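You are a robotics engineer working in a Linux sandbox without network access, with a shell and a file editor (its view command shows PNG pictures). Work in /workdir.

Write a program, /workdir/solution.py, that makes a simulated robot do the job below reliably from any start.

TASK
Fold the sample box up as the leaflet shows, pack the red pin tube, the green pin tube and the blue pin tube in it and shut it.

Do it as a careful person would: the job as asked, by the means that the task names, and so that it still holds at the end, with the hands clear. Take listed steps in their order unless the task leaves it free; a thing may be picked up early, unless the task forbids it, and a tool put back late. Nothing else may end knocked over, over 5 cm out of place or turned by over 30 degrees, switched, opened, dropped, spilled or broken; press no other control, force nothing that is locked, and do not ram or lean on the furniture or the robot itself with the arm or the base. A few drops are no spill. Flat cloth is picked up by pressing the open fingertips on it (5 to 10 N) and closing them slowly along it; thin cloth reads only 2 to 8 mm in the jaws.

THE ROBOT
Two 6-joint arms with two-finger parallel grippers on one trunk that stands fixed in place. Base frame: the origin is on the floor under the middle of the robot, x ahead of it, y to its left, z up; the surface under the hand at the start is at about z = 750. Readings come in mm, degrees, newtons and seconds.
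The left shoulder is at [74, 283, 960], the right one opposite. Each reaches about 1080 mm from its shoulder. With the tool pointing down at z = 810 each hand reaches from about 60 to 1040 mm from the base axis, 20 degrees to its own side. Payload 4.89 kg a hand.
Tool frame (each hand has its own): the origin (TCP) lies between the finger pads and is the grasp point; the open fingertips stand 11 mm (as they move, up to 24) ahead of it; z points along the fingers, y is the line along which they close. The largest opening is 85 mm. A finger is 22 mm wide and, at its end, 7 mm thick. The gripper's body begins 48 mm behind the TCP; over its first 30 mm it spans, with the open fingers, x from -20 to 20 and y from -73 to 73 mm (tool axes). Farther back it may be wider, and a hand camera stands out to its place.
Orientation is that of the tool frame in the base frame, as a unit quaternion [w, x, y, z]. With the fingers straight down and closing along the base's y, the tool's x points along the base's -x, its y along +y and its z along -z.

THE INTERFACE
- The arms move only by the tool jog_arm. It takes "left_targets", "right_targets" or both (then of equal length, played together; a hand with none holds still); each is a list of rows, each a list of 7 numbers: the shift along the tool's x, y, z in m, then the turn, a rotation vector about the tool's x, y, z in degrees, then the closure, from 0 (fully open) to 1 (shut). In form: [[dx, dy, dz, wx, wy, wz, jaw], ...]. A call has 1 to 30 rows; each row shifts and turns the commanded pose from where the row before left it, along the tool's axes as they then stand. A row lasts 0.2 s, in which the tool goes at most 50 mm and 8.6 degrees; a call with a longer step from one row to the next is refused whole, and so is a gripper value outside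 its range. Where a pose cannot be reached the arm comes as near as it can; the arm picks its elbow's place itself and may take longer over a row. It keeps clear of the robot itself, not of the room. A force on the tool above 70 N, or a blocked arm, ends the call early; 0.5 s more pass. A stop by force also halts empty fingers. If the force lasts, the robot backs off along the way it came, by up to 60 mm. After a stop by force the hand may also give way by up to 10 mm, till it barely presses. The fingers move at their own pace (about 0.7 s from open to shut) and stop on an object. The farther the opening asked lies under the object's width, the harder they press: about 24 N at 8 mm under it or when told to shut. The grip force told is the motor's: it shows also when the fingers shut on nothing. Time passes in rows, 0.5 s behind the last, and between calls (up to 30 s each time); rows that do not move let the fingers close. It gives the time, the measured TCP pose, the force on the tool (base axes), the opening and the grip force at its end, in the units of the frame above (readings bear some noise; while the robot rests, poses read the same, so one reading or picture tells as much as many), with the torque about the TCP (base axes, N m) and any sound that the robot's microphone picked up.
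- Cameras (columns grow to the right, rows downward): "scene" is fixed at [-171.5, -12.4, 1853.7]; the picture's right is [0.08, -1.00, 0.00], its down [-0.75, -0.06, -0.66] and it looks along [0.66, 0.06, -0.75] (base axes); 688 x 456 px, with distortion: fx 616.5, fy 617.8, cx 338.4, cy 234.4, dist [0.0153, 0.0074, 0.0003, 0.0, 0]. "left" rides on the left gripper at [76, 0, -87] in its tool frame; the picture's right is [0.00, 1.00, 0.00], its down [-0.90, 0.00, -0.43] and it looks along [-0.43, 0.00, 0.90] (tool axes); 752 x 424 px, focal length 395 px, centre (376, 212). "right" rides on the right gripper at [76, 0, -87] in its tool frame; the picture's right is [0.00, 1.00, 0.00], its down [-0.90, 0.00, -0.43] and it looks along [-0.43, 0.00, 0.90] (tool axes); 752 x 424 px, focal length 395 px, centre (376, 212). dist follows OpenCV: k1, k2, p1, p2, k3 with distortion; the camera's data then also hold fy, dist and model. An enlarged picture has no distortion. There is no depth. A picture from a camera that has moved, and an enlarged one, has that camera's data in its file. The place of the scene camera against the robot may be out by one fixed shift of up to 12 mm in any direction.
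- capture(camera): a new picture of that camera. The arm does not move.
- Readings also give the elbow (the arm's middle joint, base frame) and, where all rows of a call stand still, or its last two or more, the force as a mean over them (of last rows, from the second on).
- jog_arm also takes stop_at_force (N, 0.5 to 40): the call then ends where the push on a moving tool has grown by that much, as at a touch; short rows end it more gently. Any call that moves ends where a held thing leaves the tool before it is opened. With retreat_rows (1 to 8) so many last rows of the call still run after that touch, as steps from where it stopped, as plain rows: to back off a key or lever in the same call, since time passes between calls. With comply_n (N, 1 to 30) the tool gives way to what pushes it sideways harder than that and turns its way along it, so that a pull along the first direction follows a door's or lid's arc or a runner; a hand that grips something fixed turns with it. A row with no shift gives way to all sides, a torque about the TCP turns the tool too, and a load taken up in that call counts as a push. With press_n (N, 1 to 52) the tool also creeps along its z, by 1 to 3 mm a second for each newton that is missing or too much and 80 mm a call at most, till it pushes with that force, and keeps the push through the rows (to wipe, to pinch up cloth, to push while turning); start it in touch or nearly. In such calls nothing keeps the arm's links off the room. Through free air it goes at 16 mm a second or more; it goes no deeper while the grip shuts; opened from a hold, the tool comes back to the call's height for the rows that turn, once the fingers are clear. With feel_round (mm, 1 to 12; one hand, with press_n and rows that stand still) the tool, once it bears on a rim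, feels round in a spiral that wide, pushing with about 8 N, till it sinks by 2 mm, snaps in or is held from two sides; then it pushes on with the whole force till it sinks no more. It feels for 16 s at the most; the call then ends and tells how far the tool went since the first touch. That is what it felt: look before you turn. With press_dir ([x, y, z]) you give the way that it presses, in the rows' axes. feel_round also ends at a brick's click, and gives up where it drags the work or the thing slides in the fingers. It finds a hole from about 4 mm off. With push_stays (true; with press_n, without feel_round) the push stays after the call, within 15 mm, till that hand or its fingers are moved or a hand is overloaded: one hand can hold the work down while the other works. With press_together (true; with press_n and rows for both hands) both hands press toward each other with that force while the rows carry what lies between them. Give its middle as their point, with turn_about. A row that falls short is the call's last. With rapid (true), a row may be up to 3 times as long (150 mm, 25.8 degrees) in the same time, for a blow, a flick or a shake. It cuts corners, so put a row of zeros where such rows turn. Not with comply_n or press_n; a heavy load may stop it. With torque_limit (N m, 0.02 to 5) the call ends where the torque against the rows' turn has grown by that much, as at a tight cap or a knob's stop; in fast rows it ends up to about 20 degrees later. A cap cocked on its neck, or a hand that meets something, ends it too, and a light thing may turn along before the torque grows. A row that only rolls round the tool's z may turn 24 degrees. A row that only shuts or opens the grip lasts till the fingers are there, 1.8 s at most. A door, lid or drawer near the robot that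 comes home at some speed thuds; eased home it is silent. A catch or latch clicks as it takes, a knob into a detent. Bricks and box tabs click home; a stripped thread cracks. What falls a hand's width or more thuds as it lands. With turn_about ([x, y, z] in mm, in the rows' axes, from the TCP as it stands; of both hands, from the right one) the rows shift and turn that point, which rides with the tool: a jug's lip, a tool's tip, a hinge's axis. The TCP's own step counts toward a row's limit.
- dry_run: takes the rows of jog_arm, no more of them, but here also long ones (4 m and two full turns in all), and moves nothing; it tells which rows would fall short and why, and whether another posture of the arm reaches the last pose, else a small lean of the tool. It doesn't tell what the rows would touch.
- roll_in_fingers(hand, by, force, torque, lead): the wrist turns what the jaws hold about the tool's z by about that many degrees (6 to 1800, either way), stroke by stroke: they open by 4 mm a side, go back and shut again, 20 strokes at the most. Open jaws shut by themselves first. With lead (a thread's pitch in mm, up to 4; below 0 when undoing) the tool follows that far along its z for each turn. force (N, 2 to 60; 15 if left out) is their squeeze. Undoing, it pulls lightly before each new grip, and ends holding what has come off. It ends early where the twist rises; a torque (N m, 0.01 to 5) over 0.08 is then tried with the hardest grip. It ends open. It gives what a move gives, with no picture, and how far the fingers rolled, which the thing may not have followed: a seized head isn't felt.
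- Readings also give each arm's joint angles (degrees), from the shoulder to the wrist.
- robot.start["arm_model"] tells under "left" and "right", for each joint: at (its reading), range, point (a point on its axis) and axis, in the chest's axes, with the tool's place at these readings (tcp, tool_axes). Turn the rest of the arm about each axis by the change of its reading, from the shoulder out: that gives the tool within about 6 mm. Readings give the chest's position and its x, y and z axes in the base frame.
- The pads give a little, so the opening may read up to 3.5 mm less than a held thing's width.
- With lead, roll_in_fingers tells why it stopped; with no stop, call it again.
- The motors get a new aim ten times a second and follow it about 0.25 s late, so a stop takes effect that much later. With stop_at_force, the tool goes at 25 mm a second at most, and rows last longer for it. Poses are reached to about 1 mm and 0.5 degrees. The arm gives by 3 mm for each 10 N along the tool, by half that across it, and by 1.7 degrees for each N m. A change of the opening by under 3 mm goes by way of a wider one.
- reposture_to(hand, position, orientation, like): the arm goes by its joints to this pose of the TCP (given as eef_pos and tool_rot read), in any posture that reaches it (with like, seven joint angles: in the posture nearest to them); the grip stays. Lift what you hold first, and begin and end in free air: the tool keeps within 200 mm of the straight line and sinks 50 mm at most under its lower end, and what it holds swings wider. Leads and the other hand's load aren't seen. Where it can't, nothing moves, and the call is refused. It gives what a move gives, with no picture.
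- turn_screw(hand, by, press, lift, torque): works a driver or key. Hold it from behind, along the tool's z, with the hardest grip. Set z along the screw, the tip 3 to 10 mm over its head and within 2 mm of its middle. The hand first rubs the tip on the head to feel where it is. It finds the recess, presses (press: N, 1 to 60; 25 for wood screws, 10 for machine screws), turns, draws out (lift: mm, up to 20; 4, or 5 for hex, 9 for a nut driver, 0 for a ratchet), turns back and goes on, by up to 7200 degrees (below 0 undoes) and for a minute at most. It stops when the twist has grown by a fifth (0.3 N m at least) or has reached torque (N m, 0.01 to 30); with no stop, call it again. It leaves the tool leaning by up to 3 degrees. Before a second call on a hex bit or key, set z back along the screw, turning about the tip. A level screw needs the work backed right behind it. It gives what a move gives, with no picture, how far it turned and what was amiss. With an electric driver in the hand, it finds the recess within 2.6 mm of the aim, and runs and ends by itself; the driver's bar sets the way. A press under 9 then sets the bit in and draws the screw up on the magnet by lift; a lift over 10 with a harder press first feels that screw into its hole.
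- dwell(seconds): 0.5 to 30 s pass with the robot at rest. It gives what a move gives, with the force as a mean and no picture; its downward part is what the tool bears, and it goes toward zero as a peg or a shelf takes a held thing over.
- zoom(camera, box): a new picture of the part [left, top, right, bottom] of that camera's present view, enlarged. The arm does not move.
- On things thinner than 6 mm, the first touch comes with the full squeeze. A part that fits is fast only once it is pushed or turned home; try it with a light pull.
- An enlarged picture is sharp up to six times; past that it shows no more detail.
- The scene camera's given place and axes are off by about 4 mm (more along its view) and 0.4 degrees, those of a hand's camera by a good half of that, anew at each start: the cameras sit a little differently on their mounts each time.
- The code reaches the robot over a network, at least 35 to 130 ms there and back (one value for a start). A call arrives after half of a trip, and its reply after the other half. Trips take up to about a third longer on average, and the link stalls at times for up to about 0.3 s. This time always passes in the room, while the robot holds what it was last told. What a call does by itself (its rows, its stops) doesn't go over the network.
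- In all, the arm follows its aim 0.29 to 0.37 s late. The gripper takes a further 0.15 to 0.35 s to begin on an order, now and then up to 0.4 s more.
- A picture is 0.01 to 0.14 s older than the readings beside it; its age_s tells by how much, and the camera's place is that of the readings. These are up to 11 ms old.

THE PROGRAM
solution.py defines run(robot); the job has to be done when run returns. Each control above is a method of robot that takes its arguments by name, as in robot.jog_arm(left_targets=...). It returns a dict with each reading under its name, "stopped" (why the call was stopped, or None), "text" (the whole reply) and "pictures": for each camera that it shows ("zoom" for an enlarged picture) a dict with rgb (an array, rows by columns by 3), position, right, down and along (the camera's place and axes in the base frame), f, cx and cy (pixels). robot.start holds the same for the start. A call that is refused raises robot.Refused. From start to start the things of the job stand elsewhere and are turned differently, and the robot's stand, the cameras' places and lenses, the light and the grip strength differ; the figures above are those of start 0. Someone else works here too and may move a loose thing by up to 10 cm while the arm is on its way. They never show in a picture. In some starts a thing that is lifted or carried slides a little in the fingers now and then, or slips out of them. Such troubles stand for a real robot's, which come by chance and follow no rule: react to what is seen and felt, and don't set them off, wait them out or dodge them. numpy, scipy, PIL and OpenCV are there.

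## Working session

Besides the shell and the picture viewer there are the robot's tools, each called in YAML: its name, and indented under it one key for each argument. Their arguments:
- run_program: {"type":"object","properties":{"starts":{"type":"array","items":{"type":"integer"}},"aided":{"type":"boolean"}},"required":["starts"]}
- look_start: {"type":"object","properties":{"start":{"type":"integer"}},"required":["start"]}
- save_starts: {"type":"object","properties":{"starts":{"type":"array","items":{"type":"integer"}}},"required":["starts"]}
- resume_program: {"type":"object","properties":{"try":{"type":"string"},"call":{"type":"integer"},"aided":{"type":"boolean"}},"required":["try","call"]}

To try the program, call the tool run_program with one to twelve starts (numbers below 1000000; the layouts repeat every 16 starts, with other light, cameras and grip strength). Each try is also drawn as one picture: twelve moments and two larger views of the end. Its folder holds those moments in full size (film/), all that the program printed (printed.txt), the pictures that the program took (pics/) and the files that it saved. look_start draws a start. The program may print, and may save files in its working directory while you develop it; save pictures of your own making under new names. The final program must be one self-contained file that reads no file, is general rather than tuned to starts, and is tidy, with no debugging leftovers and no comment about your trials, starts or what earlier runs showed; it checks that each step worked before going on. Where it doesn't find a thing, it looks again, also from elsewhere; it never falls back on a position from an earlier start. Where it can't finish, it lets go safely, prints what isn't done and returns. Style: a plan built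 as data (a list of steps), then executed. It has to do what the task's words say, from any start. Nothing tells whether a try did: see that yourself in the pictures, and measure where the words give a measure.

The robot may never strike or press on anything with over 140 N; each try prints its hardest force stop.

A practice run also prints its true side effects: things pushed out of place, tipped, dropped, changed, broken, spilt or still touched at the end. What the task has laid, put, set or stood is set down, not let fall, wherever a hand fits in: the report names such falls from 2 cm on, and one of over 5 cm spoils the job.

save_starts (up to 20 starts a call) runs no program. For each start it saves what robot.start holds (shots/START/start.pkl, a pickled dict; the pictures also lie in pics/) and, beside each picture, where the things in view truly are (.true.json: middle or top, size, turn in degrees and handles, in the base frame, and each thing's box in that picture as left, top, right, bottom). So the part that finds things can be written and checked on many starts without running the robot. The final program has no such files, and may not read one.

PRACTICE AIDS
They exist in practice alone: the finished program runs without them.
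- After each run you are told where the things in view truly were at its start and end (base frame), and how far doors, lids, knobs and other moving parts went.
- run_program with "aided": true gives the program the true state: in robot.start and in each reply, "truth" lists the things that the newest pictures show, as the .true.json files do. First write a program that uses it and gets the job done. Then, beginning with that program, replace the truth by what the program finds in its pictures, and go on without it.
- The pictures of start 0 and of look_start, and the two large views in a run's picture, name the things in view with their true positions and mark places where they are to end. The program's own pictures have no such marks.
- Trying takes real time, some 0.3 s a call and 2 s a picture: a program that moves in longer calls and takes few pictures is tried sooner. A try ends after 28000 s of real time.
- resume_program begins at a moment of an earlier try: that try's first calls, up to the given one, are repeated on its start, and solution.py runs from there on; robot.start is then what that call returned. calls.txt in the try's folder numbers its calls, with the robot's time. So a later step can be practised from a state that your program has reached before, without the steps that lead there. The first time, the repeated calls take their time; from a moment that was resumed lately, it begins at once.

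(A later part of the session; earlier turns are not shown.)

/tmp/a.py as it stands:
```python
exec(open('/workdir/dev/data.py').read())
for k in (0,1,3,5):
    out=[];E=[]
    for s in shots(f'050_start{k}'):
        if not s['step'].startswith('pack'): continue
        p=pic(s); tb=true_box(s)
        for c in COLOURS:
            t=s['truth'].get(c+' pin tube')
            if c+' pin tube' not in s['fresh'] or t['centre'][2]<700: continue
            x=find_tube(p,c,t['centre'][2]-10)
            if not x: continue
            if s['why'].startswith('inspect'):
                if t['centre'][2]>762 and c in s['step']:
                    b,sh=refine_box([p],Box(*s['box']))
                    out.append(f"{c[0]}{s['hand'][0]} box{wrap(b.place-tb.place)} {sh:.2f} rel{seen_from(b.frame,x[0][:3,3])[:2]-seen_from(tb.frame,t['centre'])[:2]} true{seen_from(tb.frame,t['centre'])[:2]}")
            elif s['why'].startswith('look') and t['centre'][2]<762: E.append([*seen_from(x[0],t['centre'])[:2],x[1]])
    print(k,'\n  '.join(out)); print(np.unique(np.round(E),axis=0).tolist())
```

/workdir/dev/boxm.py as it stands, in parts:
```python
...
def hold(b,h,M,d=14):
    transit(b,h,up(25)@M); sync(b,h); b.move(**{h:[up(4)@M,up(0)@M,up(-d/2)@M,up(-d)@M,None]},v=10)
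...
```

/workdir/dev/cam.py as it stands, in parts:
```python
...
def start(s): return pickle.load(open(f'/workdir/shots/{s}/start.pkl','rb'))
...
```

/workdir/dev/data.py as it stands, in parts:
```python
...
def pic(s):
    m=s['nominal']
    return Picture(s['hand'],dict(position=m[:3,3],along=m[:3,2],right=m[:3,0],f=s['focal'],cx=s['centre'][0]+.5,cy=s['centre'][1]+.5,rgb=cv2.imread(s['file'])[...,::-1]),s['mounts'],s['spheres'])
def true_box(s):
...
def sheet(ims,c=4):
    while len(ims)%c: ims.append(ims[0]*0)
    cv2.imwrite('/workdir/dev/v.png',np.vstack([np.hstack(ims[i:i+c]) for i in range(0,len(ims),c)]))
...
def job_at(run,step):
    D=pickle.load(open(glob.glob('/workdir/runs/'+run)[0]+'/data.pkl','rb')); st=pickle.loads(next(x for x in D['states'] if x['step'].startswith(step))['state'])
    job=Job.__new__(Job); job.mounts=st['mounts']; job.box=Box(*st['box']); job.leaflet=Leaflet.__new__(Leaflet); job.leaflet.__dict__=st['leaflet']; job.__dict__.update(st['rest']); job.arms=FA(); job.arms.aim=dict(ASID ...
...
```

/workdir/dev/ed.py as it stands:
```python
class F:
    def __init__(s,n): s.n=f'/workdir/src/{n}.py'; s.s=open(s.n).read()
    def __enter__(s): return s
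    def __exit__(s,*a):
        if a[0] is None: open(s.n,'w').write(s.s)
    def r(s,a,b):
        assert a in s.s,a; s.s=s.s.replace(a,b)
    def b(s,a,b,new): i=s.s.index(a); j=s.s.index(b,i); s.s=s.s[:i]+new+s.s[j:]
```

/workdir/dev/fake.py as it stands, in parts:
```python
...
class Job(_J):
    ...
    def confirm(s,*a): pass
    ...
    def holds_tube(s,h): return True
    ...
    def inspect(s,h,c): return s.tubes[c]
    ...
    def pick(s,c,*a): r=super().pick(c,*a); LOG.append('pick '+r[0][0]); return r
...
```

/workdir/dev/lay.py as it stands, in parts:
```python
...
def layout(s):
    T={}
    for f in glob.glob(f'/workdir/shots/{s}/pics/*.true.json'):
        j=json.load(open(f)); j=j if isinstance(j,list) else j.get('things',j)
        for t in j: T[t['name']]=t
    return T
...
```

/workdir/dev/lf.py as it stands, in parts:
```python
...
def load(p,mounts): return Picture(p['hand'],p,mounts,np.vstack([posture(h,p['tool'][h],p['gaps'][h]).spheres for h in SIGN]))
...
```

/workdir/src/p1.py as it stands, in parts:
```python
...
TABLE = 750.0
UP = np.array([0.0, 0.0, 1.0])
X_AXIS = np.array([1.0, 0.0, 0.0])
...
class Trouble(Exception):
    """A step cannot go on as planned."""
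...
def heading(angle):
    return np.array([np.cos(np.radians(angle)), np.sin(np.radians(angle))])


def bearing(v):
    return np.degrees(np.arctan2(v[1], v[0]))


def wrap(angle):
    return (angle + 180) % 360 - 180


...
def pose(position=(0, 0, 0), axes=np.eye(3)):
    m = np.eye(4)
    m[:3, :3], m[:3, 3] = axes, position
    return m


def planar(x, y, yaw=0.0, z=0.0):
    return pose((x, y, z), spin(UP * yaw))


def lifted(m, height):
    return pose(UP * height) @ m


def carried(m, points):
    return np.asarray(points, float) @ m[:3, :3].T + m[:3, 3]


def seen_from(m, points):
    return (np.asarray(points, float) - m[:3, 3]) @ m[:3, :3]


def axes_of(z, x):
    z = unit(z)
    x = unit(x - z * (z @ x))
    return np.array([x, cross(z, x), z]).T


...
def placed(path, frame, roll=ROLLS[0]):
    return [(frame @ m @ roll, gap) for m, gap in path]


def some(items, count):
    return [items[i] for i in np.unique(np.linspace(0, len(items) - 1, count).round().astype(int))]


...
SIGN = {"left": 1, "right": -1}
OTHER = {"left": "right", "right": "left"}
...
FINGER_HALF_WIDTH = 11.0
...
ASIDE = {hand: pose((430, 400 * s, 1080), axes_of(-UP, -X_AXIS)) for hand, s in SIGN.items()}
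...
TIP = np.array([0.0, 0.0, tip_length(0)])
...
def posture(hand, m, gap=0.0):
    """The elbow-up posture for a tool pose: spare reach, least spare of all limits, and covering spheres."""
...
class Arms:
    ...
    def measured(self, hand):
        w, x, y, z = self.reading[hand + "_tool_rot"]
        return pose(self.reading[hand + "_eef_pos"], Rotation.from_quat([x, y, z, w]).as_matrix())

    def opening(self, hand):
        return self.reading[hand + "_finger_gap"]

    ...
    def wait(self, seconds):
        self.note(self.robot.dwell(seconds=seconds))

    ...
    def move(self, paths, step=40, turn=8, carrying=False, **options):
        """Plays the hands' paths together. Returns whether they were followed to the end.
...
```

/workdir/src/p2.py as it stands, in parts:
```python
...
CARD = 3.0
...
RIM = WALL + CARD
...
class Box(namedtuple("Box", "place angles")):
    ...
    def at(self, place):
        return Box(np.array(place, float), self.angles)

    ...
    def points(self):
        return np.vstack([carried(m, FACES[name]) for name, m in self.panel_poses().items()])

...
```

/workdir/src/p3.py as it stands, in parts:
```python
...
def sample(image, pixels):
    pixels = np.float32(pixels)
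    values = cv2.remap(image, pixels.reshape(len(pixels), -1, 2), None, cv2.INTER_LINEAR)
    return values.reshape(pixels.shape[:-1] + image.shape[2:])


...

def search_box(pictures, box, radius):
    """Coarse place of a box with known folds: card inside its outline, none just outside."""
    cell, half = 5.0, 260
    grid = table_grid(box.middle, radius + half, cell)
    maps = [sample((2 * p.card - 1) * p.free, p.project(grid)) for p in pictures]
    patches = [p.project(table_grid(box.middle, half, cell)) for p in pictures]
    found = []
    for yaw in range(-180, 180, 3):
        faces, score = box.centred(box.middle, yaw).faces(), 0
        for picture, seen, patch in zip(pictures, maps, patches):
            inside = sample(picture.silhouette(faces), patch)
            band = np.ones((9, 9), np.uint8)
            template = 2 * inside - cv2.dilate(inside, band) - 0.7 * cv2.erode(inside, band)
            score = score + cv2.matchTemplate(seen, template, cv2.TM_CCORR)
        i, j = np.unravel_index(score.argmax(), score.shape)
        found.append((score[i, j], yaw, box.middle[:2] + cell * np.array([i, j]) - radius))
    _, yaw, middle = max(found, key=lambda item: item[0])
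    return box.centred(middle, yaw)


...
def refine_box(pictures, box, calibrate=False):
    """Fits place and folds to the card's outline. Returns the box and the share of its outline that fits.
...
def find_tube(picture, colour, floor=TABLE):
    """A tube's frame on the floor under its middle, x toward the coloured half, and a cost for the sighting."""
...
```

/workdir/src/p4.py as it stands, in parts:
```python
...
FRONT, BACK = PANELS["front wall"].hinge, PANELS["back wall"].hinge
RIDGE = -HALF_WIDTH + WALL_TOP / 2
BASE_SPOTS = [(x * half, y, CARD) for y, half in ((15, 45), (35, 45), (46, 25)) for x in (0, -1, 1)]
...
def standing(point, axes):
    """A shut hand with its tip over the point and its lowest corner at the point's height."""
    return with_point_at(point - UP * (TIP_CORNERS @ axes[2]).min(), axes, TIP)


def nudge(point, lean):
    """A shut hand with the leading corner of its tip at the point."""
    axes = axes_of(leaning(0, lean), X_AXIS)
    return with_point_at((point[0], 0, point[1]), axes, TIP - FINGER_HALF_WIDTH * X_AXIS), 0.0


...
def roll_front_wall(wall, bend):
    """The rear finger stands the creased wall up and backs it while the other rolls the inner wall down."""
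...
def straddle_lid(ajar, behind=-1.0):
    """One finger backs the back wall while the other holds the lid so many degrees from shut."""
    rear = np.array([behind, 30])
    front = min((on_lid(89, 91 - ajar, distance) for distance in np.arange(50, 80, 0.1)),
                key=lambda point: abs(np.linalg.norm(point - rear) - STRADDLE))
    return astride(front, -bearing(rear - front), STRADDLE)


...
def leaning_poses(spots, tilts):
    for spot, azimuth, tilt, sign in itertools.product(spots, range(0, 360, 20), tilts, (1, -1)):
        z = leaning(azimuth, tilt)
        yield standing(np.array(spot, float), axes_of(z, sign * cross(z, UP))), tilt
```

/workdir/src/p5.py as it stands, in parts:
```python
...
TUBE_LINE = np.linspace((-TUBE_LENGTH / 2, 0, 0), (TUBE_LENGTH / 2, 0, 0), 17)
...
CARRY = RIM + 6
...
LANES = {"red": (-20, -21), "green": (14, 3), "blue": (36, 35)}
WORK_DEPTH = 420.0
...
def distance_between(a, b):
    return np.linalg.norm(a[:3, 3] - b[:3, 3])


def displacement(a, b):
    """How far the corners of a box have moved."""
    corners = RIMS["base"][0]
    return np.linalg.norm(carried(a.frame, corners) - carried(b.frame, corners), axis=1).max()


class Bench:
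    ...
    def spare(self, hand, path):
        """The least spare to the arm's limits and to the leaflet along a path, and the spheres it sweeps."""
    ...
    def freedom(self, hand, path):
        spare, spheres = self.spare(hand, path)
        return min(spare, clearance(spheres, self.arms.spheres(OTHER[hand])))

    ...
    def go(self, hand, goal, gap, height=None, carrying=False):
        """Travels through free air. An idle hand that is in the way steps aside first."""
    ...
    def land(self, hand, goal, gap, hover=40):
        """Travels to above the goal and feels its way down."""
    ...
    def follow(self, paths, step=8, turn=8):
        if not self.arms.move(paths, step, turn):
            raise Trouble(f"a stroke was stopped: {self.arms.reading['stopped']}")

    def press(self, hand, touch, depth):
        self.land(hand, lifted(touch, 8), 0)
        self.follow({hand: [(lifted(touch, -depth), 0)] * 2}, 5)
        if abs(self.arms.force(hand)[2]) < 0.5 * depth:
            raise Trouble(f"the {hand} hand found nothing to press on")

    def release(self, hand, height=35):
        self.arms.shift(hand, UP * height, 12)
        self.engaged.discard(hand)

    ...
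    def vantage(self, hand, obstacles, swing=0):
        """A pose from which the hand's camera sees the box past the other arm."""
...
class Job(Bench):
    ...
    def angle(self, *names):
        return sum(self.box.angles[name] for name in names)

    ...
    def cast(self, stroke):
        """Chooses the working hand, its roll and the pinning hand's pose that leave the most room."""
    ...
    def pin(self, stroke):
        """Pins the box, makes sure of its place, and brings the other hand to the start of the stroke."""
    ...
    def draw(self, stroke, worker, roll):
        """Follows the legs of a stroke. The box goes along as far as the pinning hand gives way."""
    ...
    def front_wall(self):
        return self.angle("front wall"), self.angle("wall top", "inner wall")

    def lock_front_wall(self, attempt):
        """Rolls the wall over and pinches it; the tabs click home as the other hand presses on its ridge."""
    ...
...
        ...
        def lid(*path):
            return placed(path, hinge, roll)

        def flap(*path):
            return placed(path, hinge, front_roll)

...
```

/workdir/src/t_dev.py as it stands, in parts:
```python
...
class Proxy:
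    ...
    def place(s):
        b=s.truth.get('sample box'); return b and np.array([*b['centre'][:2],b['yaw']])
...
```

View /workdir/dev/v.png

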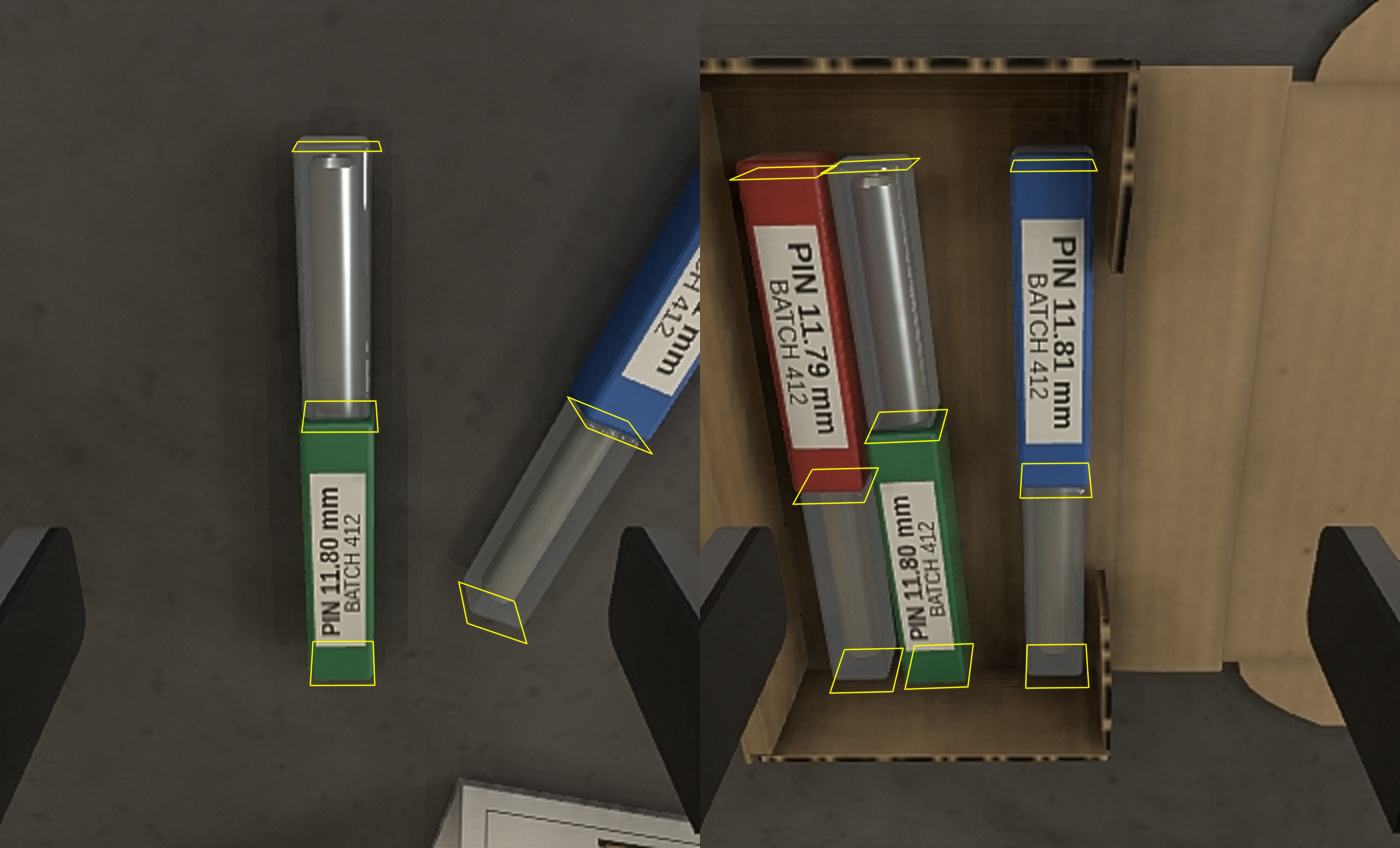

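```bash
cd /workdir/dev; cat > /tmp/e.py <<'EOF'
exec(open('ed.py').read())
with F('p2') as f:
    f.r("SLEEVE = (-10.0, 77.5)  # the coloured stretch, from the tube's middle",
        "SLEEVE = ((-10.0, 78.0), (-9.5, 9.5), (0.0, 17.0))  # the coloured half, within its rounded edges")
with F('p3') as f:
    f.r("< np.ptp(SLEEVE) for flat","< np.ptp(SLEEVE[0]) for flat")
    f.b("    sleeve = np.array(","    directions, eye","    sleeve = np.array(list(itertools.product(*SLEEVE)))\n")
with F('p4') as f:
    f.b("# One hand pins the card","DOWN =",'''# One hand pins the card at one of the spots, aiming press mm too deep. The other follows the legs (paths),
# aside mm toward its camera's side, waits for dwell seconds and takes the way back. After that the creases
# should stand as in folds.
Stroke = namedtuple("Stroke", "legs back spots press folds dwell aside", defaults=(0, 0))

''')
    f.r('''"wall top": 90, "inner wall": 90})''','''"wall top": 90, "inner wall": 90}, aside=25)''')
with F('p5') as f:
    f.r("LANES = (-20, 8, 35)\n","# A tube is lowered at the first y, where the fingers have room, and slid to the second.\nLANES = {\"red\": (-20, -21), \"green\": (14, 3), \"blue\": (36, 35)}\n")
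    f.r("WORK_DEPTH = 420.0\n","WORK_DEPTH = 420.0\nLEAFLET_SKEW = 7.0  # how far the leaflet's foot may be out of line with the table's edges\n")
    f.r("self.table = None  # corners, in the leaflet's frame, of the area on which things were seen to lie",
        "self.table = None  # points, in the leaflet's frame, at which the table is known to be")
    f.r("""            points = np.vstack([foot, seen_from(self.leaflet.frame, np.vstack(things))])[:, :2]
            self.table = points.min(0), points.max(0)
""","""            self.table = np.vstack([foot, seen_from(self.leaflet.frame, self.things())])[:, :2]
""")
    f.r("""            things = [self.box.points()] + [carried(tube, TUBE_LINE) for tube in self.tubes.values()]
""","")
    f.b("    def feel_table","    def surveyed",'''    def things(self):
        return np.vstack([self.box.points()] + [carried(tube, TUBE_LINE) for tube in self.tubes.values()])

    def feel_table(self, attempt):
        """Touches the table to the right and to the left to learn how far it reaches toward the robot."""
        things, right = cKDTree(self.things()), self.table[:, 0].min()
        for stretch in (np.arange(right + 50, -40, 15), np.arange(40, 180, 15)):
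            for distance in WORK_DEPTH - 30 * np.arange(4):
                spots = np.array([(u, distance, 0) for u in stretch])
                spot = spots[things.query(carried(self.leaflet.frame, spots))[0].clip(0, 45).argmax()]
                if self.on_table(spot[:2]) or self.touches(carried(self.leaflet.frame, spot)):
                    self.table = np.vstack([self.table, spot[:2] - (0, FINGER_HALF_WIDTH)])
                    break

    def touches(self, point):
        touch = standing(point, axes_of(-UP, -X_AXIS))
        hand = max(SIGN, key=lambda side: posture(side, touch).margin)
        self.land(hand, lifted(touch, 8), 0)
        stopped = not self.arms.move({hand: [(lifted(touch, -10), 0)] * 2}, 3, stop_at_force=5)
        self.release(hand)
        return stopped

    def on_table(self, points, margin=0):
        """Whether points in the leaflet's frame are surely that far inside the table's edges."""
        normals = heading(np.add.outer((0, 90, 180, 270), np.linspace(-LEAFLET_SKEW, LEAFLET_SKEW, 5)).ravel())
        return (points @ normals <= (self.table @ normals).max(0) - margin).all(-1)

''')
    f.r("(left, _), (right, front) = self.table\n","(right, _), (left, front) = self.table.min(0), self.table.max(0)\n")
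    f.r("np.arange(left + 110, right - 110, 15), np.arange(180, max(front - 95, 181), 20)","np.arange(right + 110, left - 110, 15), np.arange(180, max(front - 85, 181), 20)")
    f.r("        low, high = self.table[0] + 20, self.table[1] - 20\n","")
    f.b("        spots = [planar(u, v, yaw)","        lines = np.array",'''        grid = itertools.product(*(np.arange(a, b, 12) for a, b in zip(self.table.min(0), self.table.max(0))), (0, 90))
        spots = [self.leaflet.frame @ spot for spot in itertools.starmap(planar, grid)
                 if self.on_table(carried(spot, TUBE_LINE)[:, :2], 12).all()]
''')
    f.r("""        self.go(hand, lifted(goal, hover), gap)
        self.engaged.add(hand)
""","""        self.go(hand, lifted(goal, hover), gap)
        if distance_between(self.arms.aim[hand], lifted(goal, hover)) > 10:
            raise Trouble(f"the {hand} hand fell short")
        self.engaged.add(hand)
""")
    f.b("    def confirm","    def draw",'''    def confirm(self, hand):
        """The box as the hand's camera sees it, which must be near to where it was."""
        box, share = refine_box([self.picture(hand)], self.box)
        if share < 0.5 or displacement(box, self.box) > 10:
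            raise Trouble("the box is not where it was")
        return box

''')
    f.r("view, expected = self.vantage(worker, posture(OTHER[worker], hold).spheres), self.box","view = self.vantage(worker, posture(OTHER[worker], hold).spheres)")
    f.r("        self.confirm(worker, expected)\n","""        seen = self.confirm(worker)
        if displacement(seen, self.box) > 2:
            self.box = seen
""")
    f.r("""            for roll in ROLLS:
                spare, swept""","""            for roll in ROLLS @ pose(X_AXIS * stroke.aside):
                spare, swept""")
    f.b("    def lock_front_wall","    # moving the box",'''    def lock_front_wall(self, attempt):
        """Rolls the wall over and pinches it; the tabs click home as the other hand presses on its ridge."""
        stroke = roll_front_wall(*self.front_wall())
        worker, roll = self.pin(stroke)
        self.arms.clicks = 0
        try:
            self.draw(stroke, worker, roll)
            self.arms.wait(1)
            if self.arms.opening(worker) > 5 * CARD:
                raise Trouble("the wall is not rolled up between the fingers")
            self.release(OTHER[worker])
            self.press(OTHER[worker], self.ridge_pose(OTHER[worker]), 22)
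            for gap in (8, 0, 8, 12):
                if self.arms.clicks < 2:
                    self.arms.grip(worker, gap)
                    self.arms.wait(1)
        finally:
            self.release(OTHER[worker], 40)
            self.go(OTHER[worker], ASIDE[OTHER[worker]], 0)
            self.follow({worker: placed(stroke.back, self.box.frame, roll)})
            self.release(worker, 70)

    def ridge_pose(self, hand):
        """Where a hand presses on an end of the rolled wall, leaning away from the other one."""
        frame, ends = self.box.frame, [(x, RIDGE, RIM + 5) for x in (-76, 76)]
        return max((frame @ m for m, _ in leaning_poses(ends, (32,))), key=lambda m: min(
            self.freedom(hand, [(m, 0), (lifted(m, 50), 0)]), 20) - 30 * abs(m[:3, 2] @ frame[:3, 1]))

''')
    f.b("""            hand, grip = self.pick(colour, spot)""","        return bool(moves)","            self.carry(colour, spot, spot, 36)\n")
    f.b("            if sighting:\n                self.tubes[colour] = sighting[0]","        raise Trouble(f\"the {colour} tube is not found",'''            if sighting:
                self.tubes[colour] = sighting[0]
                if distance_between(sighting[0], tube) < 15:
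                    return picture
''')
    f.r("""        tube = self.inspect(hand, colour)
        spare""","""        self.inspect(hand, colour)
        tube = self.tubes[colour]
        spare""")
    f.b("    def lay(self","    def is_packed",'''    def hover(self, hand, grip, place):
        """Takes a held tube to above a place. Returns which way round it will lie there."""
        def merit(roll):
            m = place @ roll @ grip
            twist = posture(hand, m).roll - posture(hand, self.arms.aim[hand]).roll
            return min(self.spare(hand, [(m, 24)])[0], 15) - 0.01 * abs(twist)

        roll = max(ROLLS, key=merit)
        above = lifted(place @ roll @ grip, TABLE + CARRY - place[2, 3])
        self.go(hand, above, 0, above[2, 3], carrying=True)
        if not self.holds_tube(hand):
            raise Trouble("a tube slipped out of the hand")
        return roll

    def lower(self, hand, goal):
        self.follow({hand: [(lifted(goal, (self.arms.aim[hand] - goal)[2, 3]), 0)]})
        self.arms.move({hand: [(lifted(goal, -0.5), 0)]}, 5, stop_at_force=8)
        if self.arms.measured(hand)[2, 3] > goal[2, 3] + 12:
            raise Trouble("a tube met something on its way down")

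    def carry(self, colour, landing, place, gap):
        """Lowers a tube at the landing and slides it to its place, or else takes it back. Returns a picture of it."""
        hand, grip = self.pick(colour, place)
        try:
            roll, shift = self.hover(hand, grip, landing), np.eye(4)
            if place[2, 3] > TABLE:
                shift = self.confirm(hand).frame @ np.linalg.inv(self.box.frame)
            self.lower(hand, shift @ landing @ roll @ grip)
        except Trouble:
            if self.holds_tube(hand):
                self.hover(hand, grip, self.tubes[colour])
            raise
        self.tubes[colour] = shift @ place @ roll
        self.follow({hand: [(self.tubes[colour] @ grip, 0)] * 2}, 4)
        self.arms.grip(hand, gap)
        self.release(hand, 50)
        return self.inspect(hand, colour)

    def pack(self, colour, attempt):
        self.packed.pop(colour, None)
        picture = self.carry(colour, *(self.box.frame @ planar(0, y, z=CARD) for y in LANES[colour]), 24)
        into_box = np.linalg.inv(refine_box([picture], self.box)[0].frame)
        sightings = {other: find_tube(picture, other, TABLE + CARD) for other in (*self.packed, colour)}
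        self.packed.update({other: into_box @ sighting[0] for other, sighting in sightings.items() if sighting})

''')
    f.r("""        self.follow({rear: lid(straddle_lid(-3))}, 3, 2)
""","""        self.follow({rear: lid(straddle_lid(-3))}, 3, 2)
        self.arms.wait(10)
""")
    f.b("        self.press(front, flap(*placed([nudge((70","    # letting go",'''
    def is_shut(self):
        """The lid lies level, and neither its flap nor a wing sticks out."""
        tucked = min(map(self.angle, ("flap", "left wing", "right wing"))) > 30
        return tucked and self.angle("back wall") > 78 and abs(self.angle("back wall", "lid") - 181) < 7

''')
with F('p1') as f:
    f.r("ROLLS = (np.eye(4), planar(0, 0, 180))","ROLLS = np.array([np.eye(4), planar(0, 0, 180)])")
with F('t_dev') as f:
    f.r("m=super().inspect(hand,colour);","p=super().inspect(hand,colour); m=s.tubes[colour];")
    f.r("        return m\nSTEP","        return p\n    def ridge_pose(s,hand):\n        m=super().ridge_pose(hand); print('   ridge',s.robot.n,'opening',s.arms.opening(OTHER[hand]),seen_from(s.box.frame,carried(m,TIP)).round(),round(s.freedom(hand,[(m,0)]))); return m\n    def pack(s,c,n):\n        super().pack(c,n); t=s.robot.truth; print('   packed',[(k[0],m[:2,3],t and seen_from(planar(*s.robot.place()),t[k+' pin tube']['centre'])[:2]) for k,m in s.packed.items()])\nSTEP")
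EOF
python3 /tmp/e.py; ./mk; python3 /tmp/a.py | cut -c1-90; cat fake.py; ./f 050_start4 "lay the blank" "fold up the second"
```

```text
0 rr box[-0.4 -0.9  0. ] 0.88 rel[0.4 1.2] true[ -0.9 -18.6]
[[1.0, 2.0, 2.0], [1.0, 2.0, 3.0], [1.0, 3.0, 3.0], [69.0, -2.0, 6.0], [69.0, -1.0, 6.0], 
1 rr box[-0.2 -2.1 -0.3] 0.87 rel[0.2 2.2] true[  3.2 -19.7]
  gr box[ 0.3 -1.9 -0.3] 0.87 rel[-0.5  2.1] true[0.6 7.8]
[[-6.0, -0.0, 3.0], [-4.0, -1.0, 3.0], [-4.0, -0.0, 3.0]]
3 rr box[-2.  -0.2 -0.5] 0.93 rel[0.5 0.3] true[  4.2 -19.6]
  gr box[-2.2 -0.1 -0.6] 0.91 rel[-0.2  0.5] true[3.7 7.3]
  bl box[-0.1 -1.6 -0.5] 0.89 rel[ 0.1 -0.4] true[-1.1 35.4]
[]
5 rr box[-0.9  0.5 -0.4] 0.88 rel[-0.4  0.9] true[ -4.6 -17.8]
  rr box[-0.8  0.3 -0.5] 0.94 rel[-0.4  0.8] true[ -4.6 -17.8]
  rr box[-0.8  0.1 -0.4] 0.85 rel[-0.5  0.9] true[  3.2 -19.7]
  gl box[-1.7  0.2 -0.5] 0.87 rel[-0.9  0.5] true[ 4.1 10. ]
  bl box[-1.4  0.4 -0.4] 0.89 rel[-0.9  0.2] true[ 2.9 36.1]
  bl box[-1.4  0.4 -0.4] 0.88 rel[-0.8  0.2] true[ 2.9 36.1]
  bl box[-1.6  0.7 -0.4] 0.89 rel[-0.6 -0. ] true[ 2.9 36.1]
  bl box[-1.3  0.4 -0.4] 0.88 rel[-0.6  0.1] true[ 2.2 36.8]
[[69.0, 1.0, 7.0], [69.0, 1.0, 8.0], [69.0, 2.0, 6.0]]
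import sys,pickle,glob,os,time,json
exec(''.join(open(f'/workdir/src/p{i}.py').read() for i in range(1,6)))
from lay import layout
np.set_printoptions(precision=0, suppress=True, linewidth=200)
LF=pickle.load(open('leaflets.pkl','rb')) if os.path.exists('leaflets.pkl') else {}
class Fake:
    class Refused(Exception): pass
    def __init__(s):
        s.m={'left':pose((685,349,1077),axes_of(-UP,-X_AXIS)),'right':pose((556,-219,1037),axes_of(-UP,-X_AXIS))}; s.g=dict(left=85,right=85); s.t=0; s.n=0; s.worst=[99,99]
    def reading(s):
        r=dict(text='',stopped=None); s.n+=1
        for h in SIGN:
            q=Rotation.from_matrix(s.m[h][:3,:3]).as_quat(); r.update({h+'_eef_pos':s.m[h][:3,3].copy(),h+'_tool_rot':[q[3],*q[:3]],h+'_finger_gap':s.g[h],h+'_force':[0,0,30]})
        return r
    def dwell(s,seconds): s.t+=seconds; return s.reading()
    def jog_arm(s,left_targets=None,right_targets=None,**kw):
        T={h:t for h,t in (('left',left_targets),('right',right_targets)) if t}
        for i in range(len(left_targets or right_targets)):
            for h,t in T.items():
                r=np.array(t[i]); assert np.linalg.norm(r[:3])<=.05 and np.linalg.norm(r[3:6])<=8.6
                s.m[h]=s.m[h]@pose(r[:3]*1000,spin(r[3:6])); s.m[h][2,3]=max(s.m[h][2,3],773 if kw.get('stop_at_force')==5 else 0); s.g[h]=85*(1-r[6])
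            if i%2==0:
                P=[posture(h,s.m[h],s.g[h]) for h in SIGN]; s.worst=np.minimum(s.worst,[min(p.margin for p in P),clearance(P[0].spheres,P[1].spheres)])
            s.t+=.2
        s.t+=.6; return s.reading()
_J=Job
class Job(_J):
    def look(s): s.box_seen=True; s.picture=lambda h:None; s.locate=lambda p:True; s.spot_tubes=lambda p:None; return super().look()
    def confirm(s,*a): pass
    def picture(s,h): pass
    def holds_tube(s,h): return True
    def survey(s,n):
        s.overview(0); b=T['sample box']; s.box=FLAT.at((*b['centre'][:2],b['yaw']))
        s.tubes={c:planar(*T[c+' pin tube']['centre'][:2],T[c+' pin tube']['yaw']+180,TABLE) if c+' pin tube' in T else planar(450,-200,0,TABLE) for c in COLOURS}
        s.leaflet=Leaflet.__new__(Leaflet); s.leaflet.__dict__=LF[S]
        foot = [(x * s.leaflet.half, -s.leaflet.DEPTH / 2, 0) for x in (-1, 1)]
        things = [s.box.points()] + [carried(tube, TUBE_LINE) for tube in s.tubes.values()]
        points = np.vstack([foot, seen_from(s.leaflet.frame, np.vstack(things))])[:, :2]
        s.table = points.min(0), points.max(0)
    def inspect(s,h,c): return s.tubes[c]
    def in_hand(s,hand,colour,grip): return grip
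    def cast(s,st):
        c=super().cast(st); LOG.append(f"{c.worker and c.worker[0].upper()}{c.score:.0f}"+(f"/{np.degrees(np.arccos(-c.hold[2,2])):.0f}" if c.worker else '')); return c
    def drag(s,h,g,b,*a): LOG.append(f'drag {h[0]} {b[-1].place}'); super().drag(h,g,b,*a)
    def pick(s,c,*a): r=super().pick(c,*a); LOG.append('pick '+r[0][0]); return r
for S in (map(int,sys.argv[1:]) if sys.argv[1:] else sorted(LF)):
    T=layout(S); r=Fake(); job=Job(r); LOG=[]; t0=time.time()
    for st in build_plan(job):
        r.worst=[99,99]; ok=carry_out(job,st)
        if min(r.worst)<0: LOG.append(f'<<{st.name} {r.worst}>>')
        if not ok: LOG.append('FAILED '+st.name); break
    print(S,' '.join(LOG),f'| t{r.t:.0f} n{r.n} cpu{time.time()-t0:.0f}')
 
## 65 lay the blank within reach of both hands
 tube 67 red [546.3 -13.7 750 ] 104 in box [-277.4 127.4] ('err', ([1.2, 2 , 10 ]), (0.1))
 tube 78 red [496 -56.2 750 ] 135 in box [-343.2 129.9] ('err', ([-0.6, 2 , 10 ]), (-0.4))
 tube 80 blue [811.4 -117.5 750 ] 44 in box [-151.5 -128 ] ('err', ([-1.4, 0.6, 12 ]), (-0.3))
 tube 91 blue [591.1 -83.5 750 ] 135 in box [-291.3 45.6] ('err', ([-1 , 1.1, 10 ]), (-0.2))
 look 96 t247 [836.8 79.1 42.3] err [1.8 2.1 0.3] 
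 look 109 t287 [685.8 135.2 -45.2] err [1.8 1.2 -0.2] 
## 109 
```

```bash
cd /workdir/dev; cat > /tmp/e.py <<'EOF'
exec(open('ed.py').read())
with F('p5') as f:
    f.r("""            others = cKDTree(np.vstack([carried(m, TUBE_LINE) for c, m in places.items() if c != colour] + [UP]))
""","""            others = [carried(m, TUBE_LINE) for other, m in places.items() if other != colour]
            others = cKDTree(np.vstack(others + [self.box.points()]))
""")
with F('../dev/fake') as f:
    f.r("def confirm(s,*a): pass","def confirm(s,*a): return s.box\n    def touches(s,p): super().touches(p); LOG.append('T%d'%seen_from(s.leaflet.frame,p)[0]); return True\n    def ridge_pose(s,h): m=super().ridge_pose(h); LOG.append('ridge%d/%d'%(seen_from(s.box.frame,m[:3,3])[0],s.freedom(h,[(m,0)]))); return m")
    f.b("        things = [s.box","    def inspect","        s.table = np.vstack([foot, seen_from(s.leaflet.frame, s.things())])[:, :2]\n")
    f.r("_J=Job\n","_J=Job\nrefine_box=lambda p,b:(b,1)\nfind_tube=lambda p,c,z:(job.tubes[c],0)\n")
    f.r("LOG.append('pick '+r[0][0])","LOG.append('p'+r[0][0])")
    f.r("""+(f"/{np.degrees(np.arccos(-c.hold[2,2])):.0f}" if c.worker else ''))""",")")
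EOF
python3 /tmp/e.py; (python3 fake.py 0 1 2 3 4 5 6 7 > /tmp/f1 2>&1 &  python3 fake.py 8 9 10 11 12 13 14 15 > /tmp/f2 2>&1; wait); cat /tmp/f1 /tmp/f2 | cut -c1-330
```

```text
0 T-400 T40 L50 None-inf L50 pr drag l [681. 132. -50.] R50 R45 L42 L19 L35 L50 R50 R50 R32 ridge-88/21 pr pr pr drag l [590.  30. -50.] L46 R46 L42 L36 L42 <<shut the lid with its wings and flap inside [52. -3.]>> | t883 n300 cpu19
roll the front wall over the ears and lock its tabs: no free way for the left hand
1 T-281 T40 L50 None-inf L50 pr pr pr drag l [689. 122. -47.] R50 R45 L42 L17 L35 L50 R50 R50 R32 ridge82/21 pr pr pr drag l [588.  55. -47.] L46 R45 L42 L36 L42 <<shut the lid with its wings and flap inside [52. -3.]>> | t911 n323 cpu24
2 T-294 T159 L50 R50 L50 pr drag l [696. 102.   0.] L43 L7 L42 R25 L28 L37 L31 R50 R29 ridge85/21 pr pr pr drag l [698. -33.   0.] L46 L39 L42 L36 L42 <<shut the lid with its wings and flap inside [28. -3.]>> | t892 n307 cpu20
3 T-205 R50 L50 R50 pr pr drag l [634. 192. -49.] R50 R45 L42 L23 L35 L50 R50 R50 R32 ridge-88/21 pr pr pl drag l [543. 113. -49.] L46 R46 L42 L36 L42 <<shut the lid with its wings and flap inside [52. -3.]>> | t895 n307 cpu23
fold up the first side: there is no room to lay the tubes aside
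fold up the first side: there is no room to lay the tubes aside
fold up the first side: there is no room to lay the tubes aside
4 T-332 T100 R50 None-inf FAILED fold up the first side | t133 n33 cpu3
Traceback (most recent call last):
  File "/workdir/dev/fake.py", line 51, in <module>
    r.worst=[99,99]; ok=carry_out(job,st)
                        ~~~~~~~~~^^^^^^^^
  File "<string>", line 1555, in carry_out
  File "/workdir/dev/fake.py", line 39, in survey
    s.leaflet=Leaflet.__new__(Leaflet); s.leaflet.__dict__=LF[S]
                                                           ~~^^^
KeyError: 5
Traceback (most recent call last):
  File "/workdir/dev/fake.py", line 51, in <module>
    r.worst=[99,99]; ok=carry_out(job,st)
                        ~~~~~~~~~^^^^^^^^
  File "<string>", line 1555, in carry_out
  File "/workdir/dev/fake.py", line 39, in survey
    s.leaflet=Leaflet.__new__(Leaflet); s.leaflet.__dict__=LF[S]
                                                           ~~^^^
KeyError: 8
```

```bash
cd /workdir/dev; cat > /tmp/e.py <<'EOF'
exec(open('ed.py').read())
with F('p4') as f:
    f.b("# One hand pins the card","DOWN =",'''# One hand pins the card at one of the spots, aiming press mm too deep. The other, in one of the rolls, follows
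# the legs (paths), waits for dwell seconds and takes the way back. After that the creases should stand as in folds.
Stroke = namedtuple("Stroke", "legs back spots press folds dwell rolls", defaults=(0, ROLLS))

''')
    f.r(", aside=25)",", rolls=ROLLS[:1])")
    f.r("    return Stroke([placed(path, FRONT)], placed(back, FRONT), BASE_SPOTS, 16,","    off_centre = FRONT @ planar(0, 25)\n    return Stroke([placed(path, off_centre)], placed(back, off_centre), BASE_SPOTS, 16,")
with F('p5') as f:
    f.r("ROLLS @ pose(X_AXIS * stroke.aside)","stroke.rolls")
    f.r("""        frame, ends = self.box.frame, [(x, RIDGE, RIM + 5) for x in (-76, 76)]
        return max((frame @ m for m, _ in leaning_poses(ends, (32,))), key=lambda m: min(
            self.freedom(hand, [(m, 0), (lifted(m, 50), 0)]), 20) - 30 * abs(m[:3, 2] @ frame[:3, 1]))""",
"""        def merit(m):
            crosswise = abs(m[:3, 2] @ self.box.frame[:3, 1])
            return min(self.freedom(hand, [(m, 0), (lifted(m, 50), 0)]), 20) - 30 * crosswise

        return max((self.box.frame @ m for m, _ in leaning_poses([(-76, RIDGE, RIM + 5)], (32,))), key=merit)""")
    f.r("""            others = [carried(m, TUBE_LINE) for other, m in places.items() if other != colour]
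            others = cKDTree(np.vstack(others + [self.box.points()]))
            free = np.flatnonzero((rooms > 42) & (others.query(lines)[0].min(1) > 47))
""","""            others = cKDTree(np.vstack([carried(m, TUBE_LINE) for c, m in places.items() if c != colour] + [UP]))
            free = np.flatnonzero((rooms > 38) & off_card & (others.query(lines)[0].min(1) > 43))
""")
    f.r("        for colour in in_the_way:\n","        off_card = cKDTree(self.box.points()).query(lines, distance_upper_bound=20)[0].min(1) > 20\n        for colour in in_the_way:\n")
import pickle,glob
exec(open('data.py').read())
from lay import layout
LF=pickle.load(open('leaflets.pkl','rb'))
for S in range(16):
    t=layout(S).get('leaflet')
    if S not in LF and t:
        y=t['yaw']+180; c=np.array(t['centre'][:2])+91*heading(y+90); LF[S]=dict(frame=planar(*c,y,TABLE),half=209.)
LF[5]=job_at('050_start5','feel').leaflet.__dict__
print(sorted(LF)); pickle.dump(LF,open('leaflets.pkl','wb'))
EOF
python3 /tmp/e.py; cat > fk <<'EOF'
cd /workdir/dev; (python3 fake.py 0 1 2 3 4 5 6 7 > /tmp/f1 2>&1 &  python3 fake.py 8 9 10 11 12 13 14 15 > /tmp/f2 2>&1; wait); cat /tmp/f1 /tmp/f2 | sed -E 's/<<shut the lid with its wings and flap inside \[[0-9]+\. -3\.\]>>//; s/\.//g' | cut -c1-330
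EOF
chmod +x fk; sed -i 's/^    T=layout(S); r=Fake()/    if S not in LF: continue\n    T=layout(S); r=Fake()/' fake.py; ./fk
```

```text
0 T-400 T40 L50 None-inf L50 pr drag l [681 132 -50] R50 R45 L42 L19 L35 L50 R50 R50 R32 ridge-88/21 pr pr pr drag l [590  30 -50] L46 R46 L42 L36 L42  | t883 n300 cpu16
1 T-281 T40 L50 None-inf L50 pr pr pr drag l [689 122 -47] R50 R45 L42 L17 L35 L50 R50 R50 R32 ridge-88/21 pr pr pr drag l [588  55 -47] L46 R45 L42 L36 L42  | t913 n321 cpu19
roll the front wall over the ears and lock its tabs: the fold is out of reach
roll the front wall over the ears and lock its tabs: the fold is out of reach
roll the front wall over the ears and lock its tabs: the fold is out of reach
roll the front wall over the ears and lock its tabs: the fold is out of reach
2 T-294 T159 L50 R50 L50 pr drag l [696 102   0] L43 L7 L42 R25 L28 L37 L31 R50 None-inf None-inf None-inf None-inf FAILED roll the front wall over the ears and lock its tabs | t603 n181 cpu14
3 T-205 R50 L50 R50 pr pr drag l [634 192 -49] R50 R45 L42 L23 L35 L50 R50 R50 R32 ridge-88/21 pr pr pl drag l [543 113 -49] L46 R46 L42 L36 L42  | t896 n307 cpu15
4 T-332 T100 R50 None-inf pr R50 pr pl drag l [667  87 -46] R50 R45 L42 R15 L35 L50 R50 R50 R32 ridge-88/21 pr pr pl drag l [613 -50 -46] L46 R46 L42 L36 L42  | t944 n324 cpu25
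10 T-307 T40 None-inf L46 L46 pr pr drag l [691 123 -44] L50 R45 L42 R15 L35 L50 R50 R50 R32 ridge-88/21 pr pr pr drag l [593  50 -44] L46 L43 L42 L36 L42  | t928 n315 cpu18
11 T-337 T40 L50 L37 L50 drag l [630 186 -51] R50 R45 L42 L24 L35 L50 R50 R50 R32 ridge-88/21 pr pr pr drag l [549 120 -51] L46 R46 L42 L36 L42  | t850 n286 cpu14
12 T-343 T39 R50 None-inf R50 pl pr drag l [676  53 -43] R50 R45 L42 R18 L35 L50 R50 R50 R32 ridge-88/21 pl pr pr drag l [626 -86 -43] L46 R46 L42 L36 L42  | t907 n311 cpu28
13 T-326 T39 L50 None-inf L50 pr drag l [669 143 -45] R50 R45 L42 L17 L35 L50 R50 R50 R32 ridge-88/21 pr pr pr drag l [584  58 -45] L46 R44 L42 L36 L42  | t878 n300 cpu17
15 T-334 T99 None-inf R50 R50 pr drag l [686 109 315] L50 R45 L42 R15 L35 L50 R50 R50 R32 ridge-88/21 pr pr pr drag l [595 -12 315] L46 R46 L42 L36 L42  | t883 n299 cpu20Traceback (most recent call last):
  File "/tmp/e.py", line 29, in <module>
    from lay import layout
ModuleNotFoundError: No module named 'lay'
```

```bash
cd /workdir/dev; cat > /tmp/a.py <<'EOF'
import sys; sys.path.insert(0,'.')
exec(open('data.py').read())
from lay import layout
LF=pickle.load(open('leaflets.pkl','rb'))
for S in range(16):
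    t=layout(S).get('leaflet')
    if S not in LF and t:
        y=t['yaw']+180; c=np.array(t['centre'][:2])+91*heading(y+90); LF[S]=dict(frame=planar(*c,y,TABLE),half=209.)
LF[5]=job_at('050_start5','feel').leaflet.__dict__
for S,r in ((6,'037_start6'),(7,'037_start7'),(8,'03?_start8'),(9,'03?_start9'),(14,'03?_start14')):
    if S not in LF:
        try: LF[S]=job_at(r,'fold').leaflet.__dict__
        except Exception as e: print(S,e)
print(sorted(LF)); pickle.dump(LF,open('leaflets.pkl','wb'))
j=job_at('050_start2','roll'); st=roll_front_wall(33,42)
for yaw in (0,-10,-20,-30,-45):
    j.box=j.box.at((695,110,yaw)); P=[posture('right',m) for m,g in some(placed(st.legs[0],j.box.frame),8)]
    print(yaw,[round(p.roll) for p in P],round(min(p.margin for p in P)),j.cast(st)[:2])
EOF
python3 /tmp/a.py
```

```text
9 [Errno 2] No such file or directory: '/workdir/runs/033_start9/data.pkl'
[0, 1, 2, 3, 4, 5, 6, 7, 8, 10, 11, 12, 13, 14, 15]
0 [-170, -167, -162, -161, -157, -153, -154, -154] 5 (np.float64(27.977132101522216), 'right')
-10 [-157, -150, -144, -148, -146, -143, -144, -144] 18 (np.float64(31.710492424119764), 'right')
-20 [-144, -135, -129, -136, -136, -133, -133, -133] 31 (np.float64(35.34318069113246), 'right')
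-30 [-131, -122, -117, -124, -125, -123, -123, -123] 40 (np.float64(35.3431806911325), 'right')
-45 [-111, -105, -103, -107, -108, -107, -107, -107] 57 (np.float64(35.343180691132474), 'right')
```

```bash
cd /workdir/dev; cat > /tmp/e.py <<'EOF'
exec(open('ed.py').read())
with F('p5') as f:
    f.r('''    def stations(self, needs):
        """Places along the leaflet's foot, with the lid to the left, the handiest first."""''','''    def work_yaw(self):
        """The lid points to the left along the leaflet's foot, as far as the right wrist's range allows."""
        return min(bearing(self.leaflet.frame[:2, 0]) - 90, -15)

    def stations(self, needs):
        """Places for the box in front of the leaflet, the handiest first."""''')
    f.r("        yaw = bearing(self.leaflet.frame[:2, 0]) - 90\n","        yaw = self.work_yaw()\n")
    f.r("""        skew = wrap(self.box.place[2] + 90 - bearing(self.leaflet.frame[:2, 0]))
        return abs(skew) < 10""","        return abs(wrap(self.box.place[2] - self.work_yaw())) < 10")
EOF
python3 /tmp/e.py; ./fk
```

```text
0 T-400 T40 L50 None-inf L50 pr drag l [681 132 -50] R50 R45 L42 L19 L35 L50 R50 R50 R32 ridge-88/21 pr pr pr drag l [590  30 -50] L46 R46 L42 L36 L42  | t883 n300 cpu21
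1 T-281 T40 L50 None-inf L50 pr pr pr drag l [689 122 -47] R50 R45 L42 L17 L35 L50 R50 R50 R32 ridge-88/21 pr pr pr drag l [588  55 -47] L46 R45 L42 L36 L42  | t913 n321 cpu28
2 T-294 T159 L50 R50 L50 pr drag l [696 102 -15] L36 R40 L42 R18 L29 L50 R43 R50 R30 ridge-88/21 pr pr pr drag l [697  -3 -15] drag l [697  -3 -15] drag l [697  -3 -15] FAILED bring the lid within reach of both hands | t677 n241 cpu21
3 T-205 R50 L50 R50 pr pr drag l [634 192 -49] R50 R45 L42 L23 L35 L50 R50 R50 R32 ridge-88/21 pr pr pl drag l [543 113 -49] L46 R46 L42 L36 L42  | t896 n307 cpu23
4 T-332 T100 R50 None-inf pr R50 pr pl drag l [667  87 -46] R50 R45 L42 R15 L35 L50 R50 R50 R32 ridge-88/21 pr pr pl drag l [613 -50 -46] L46 R46 L42 L36 L42  | t944 n324 cpu33
5 T-253 T40 L50 R45 L50 R45 R45 L42 L17 L35 L50 R50 R50 R32 ridge-88/21 pr pr pl drag l [570  84 -44] L46 L44 L42 L36 L42  | t854 n287 cpu22
6 T-364 T160 L50 R50 L50 pr drag l [680 127 -45] R50 R45 L42 R15 L35 L50 R50 R50 R32 ridge-88/21 pr pr pr drag l [606 -33 -45] L46 R46 L42 L36 L42  | t900 n303 cpu25
lay the blank within reach of both hands: there is no room to work on the blank
lay the blank within reach of both hands: there is no room to work on the blank
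lay the blank within reach of both hands: there is no room to work on the blank
lay the blank within reach of both hands: there is no room to work on the blank
lay the blank within reach of both hands: there is no room to work on the blank
lay the blank within reach of both hands: there is no room to work on the blank
7 T-304 T115 L50 R50 L50 FAILED lay the blank within reach of both hands | t300 n68 cpu299
8 T-322 T160 L44 None-inf L44 pr pr drag l [710 133 -47] R49 R45 L42 L17 L35 L50 R50 R50 R32 ridge-88/21 pr pr pl drag l [608  65 -47] L46 L37 L42 L36 L42  | t934 n319 cpu75
10 T-307 T40 None-inf L46 L46 pr pr drag l [691 123 -44] L50 R45 L42 R15 L35 L50 R50 R50 R32 ridge-88/21 pr pr pr drag l [593  50 -44] L46 L43 L42 L36 L42  | t928 n315 cpu24
11 T-337 T40 L50 L37 L50 drag l [630 186 -51] R50 R45 L42 L24 L35 L50 R50 R50 R32 ridge-88/21 pr pr pr drag l [549 120 -51] L46 R46 L42 L36 L42  | t850 n286 cpu20
12 T-343 T39 R50 None-inf R50 pl pr drag l [676  53 -43] R50 R45 L42 R18 L35 L50 R50 R50 R32 ridge-88/21 pl pr pr drag l [626 -86 -43] L46 R46 L42 L36 L42  | t907 n311 cpu37
13 T-326 T39 L50 None-inf L50 pr drag l [669 143 -45] R50 R45 L42 L17 L35 L50 R50 R50 R32 ridge-88/21 pr pr pr drag l [584  58 -45] L46 R44 L42 L36 L42  | t878 n300 cpu19
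14 T-339 T159 L50 R50 L50 pr drag l [689 110 -15] L39 R41 L42 R18 L31 L50 R43 R50 R30 ridge-88/21 pr pr pr drag l [673   5 -15] L46 L22 L42 L36 L42  | t909 n313 cpu18
15 T-334 T99 None-inf R50 R50 pr drag l [686 109 315] L50 R45 L42 R15 L35 L50 R50 R50 R32 ridge-88/21 pr pr pr drag l [595 -12 315] L46 R46 L42 L36 L42  | t883 n299 cpu20
```

```bash
cd /workdir/dev; cat > /tmp/a.py <<'EOF'
import sys; sys.path.insert(0,'.')
exec(open('data.py').read())
LF=pickle.load(open('leaflets.pkl','rb')); ims=[]
for S in sorted(LF):
    p=pickle.load(open(f'/workdir/shots/{S}/start.pkl','rb'))['pictures']['scene']
    u,v=np.meshgrid(np.arange(700,-700,-4.),np.arange(-300,560,4.)); P=carried(LF[S]['frame'],np.dstack([u,v,0*u]))-p['position']
    z=P@p['along']; im=sample(np.ascontiguousarray(p['rgb'][...,::-1]),np.dstack([p['f']*(P@p['right'])/z+p['cx'],p['f']*(P@p['down'])/z+p['cy']]))
    im=(255*(im/255.)**.7).astype(np.uint8)
    for x in range(-600,601,200): cv2.line(im,((700-x)//4,175),((700-x)//4,185),(0,255,255))
    cv2.putText(im,str(S),(3,14),0,.5,(0,255,255)); ims.append(im)
sheet(ims)
EOF
python3 /tmp/a.py
```

```text
(no output)
```

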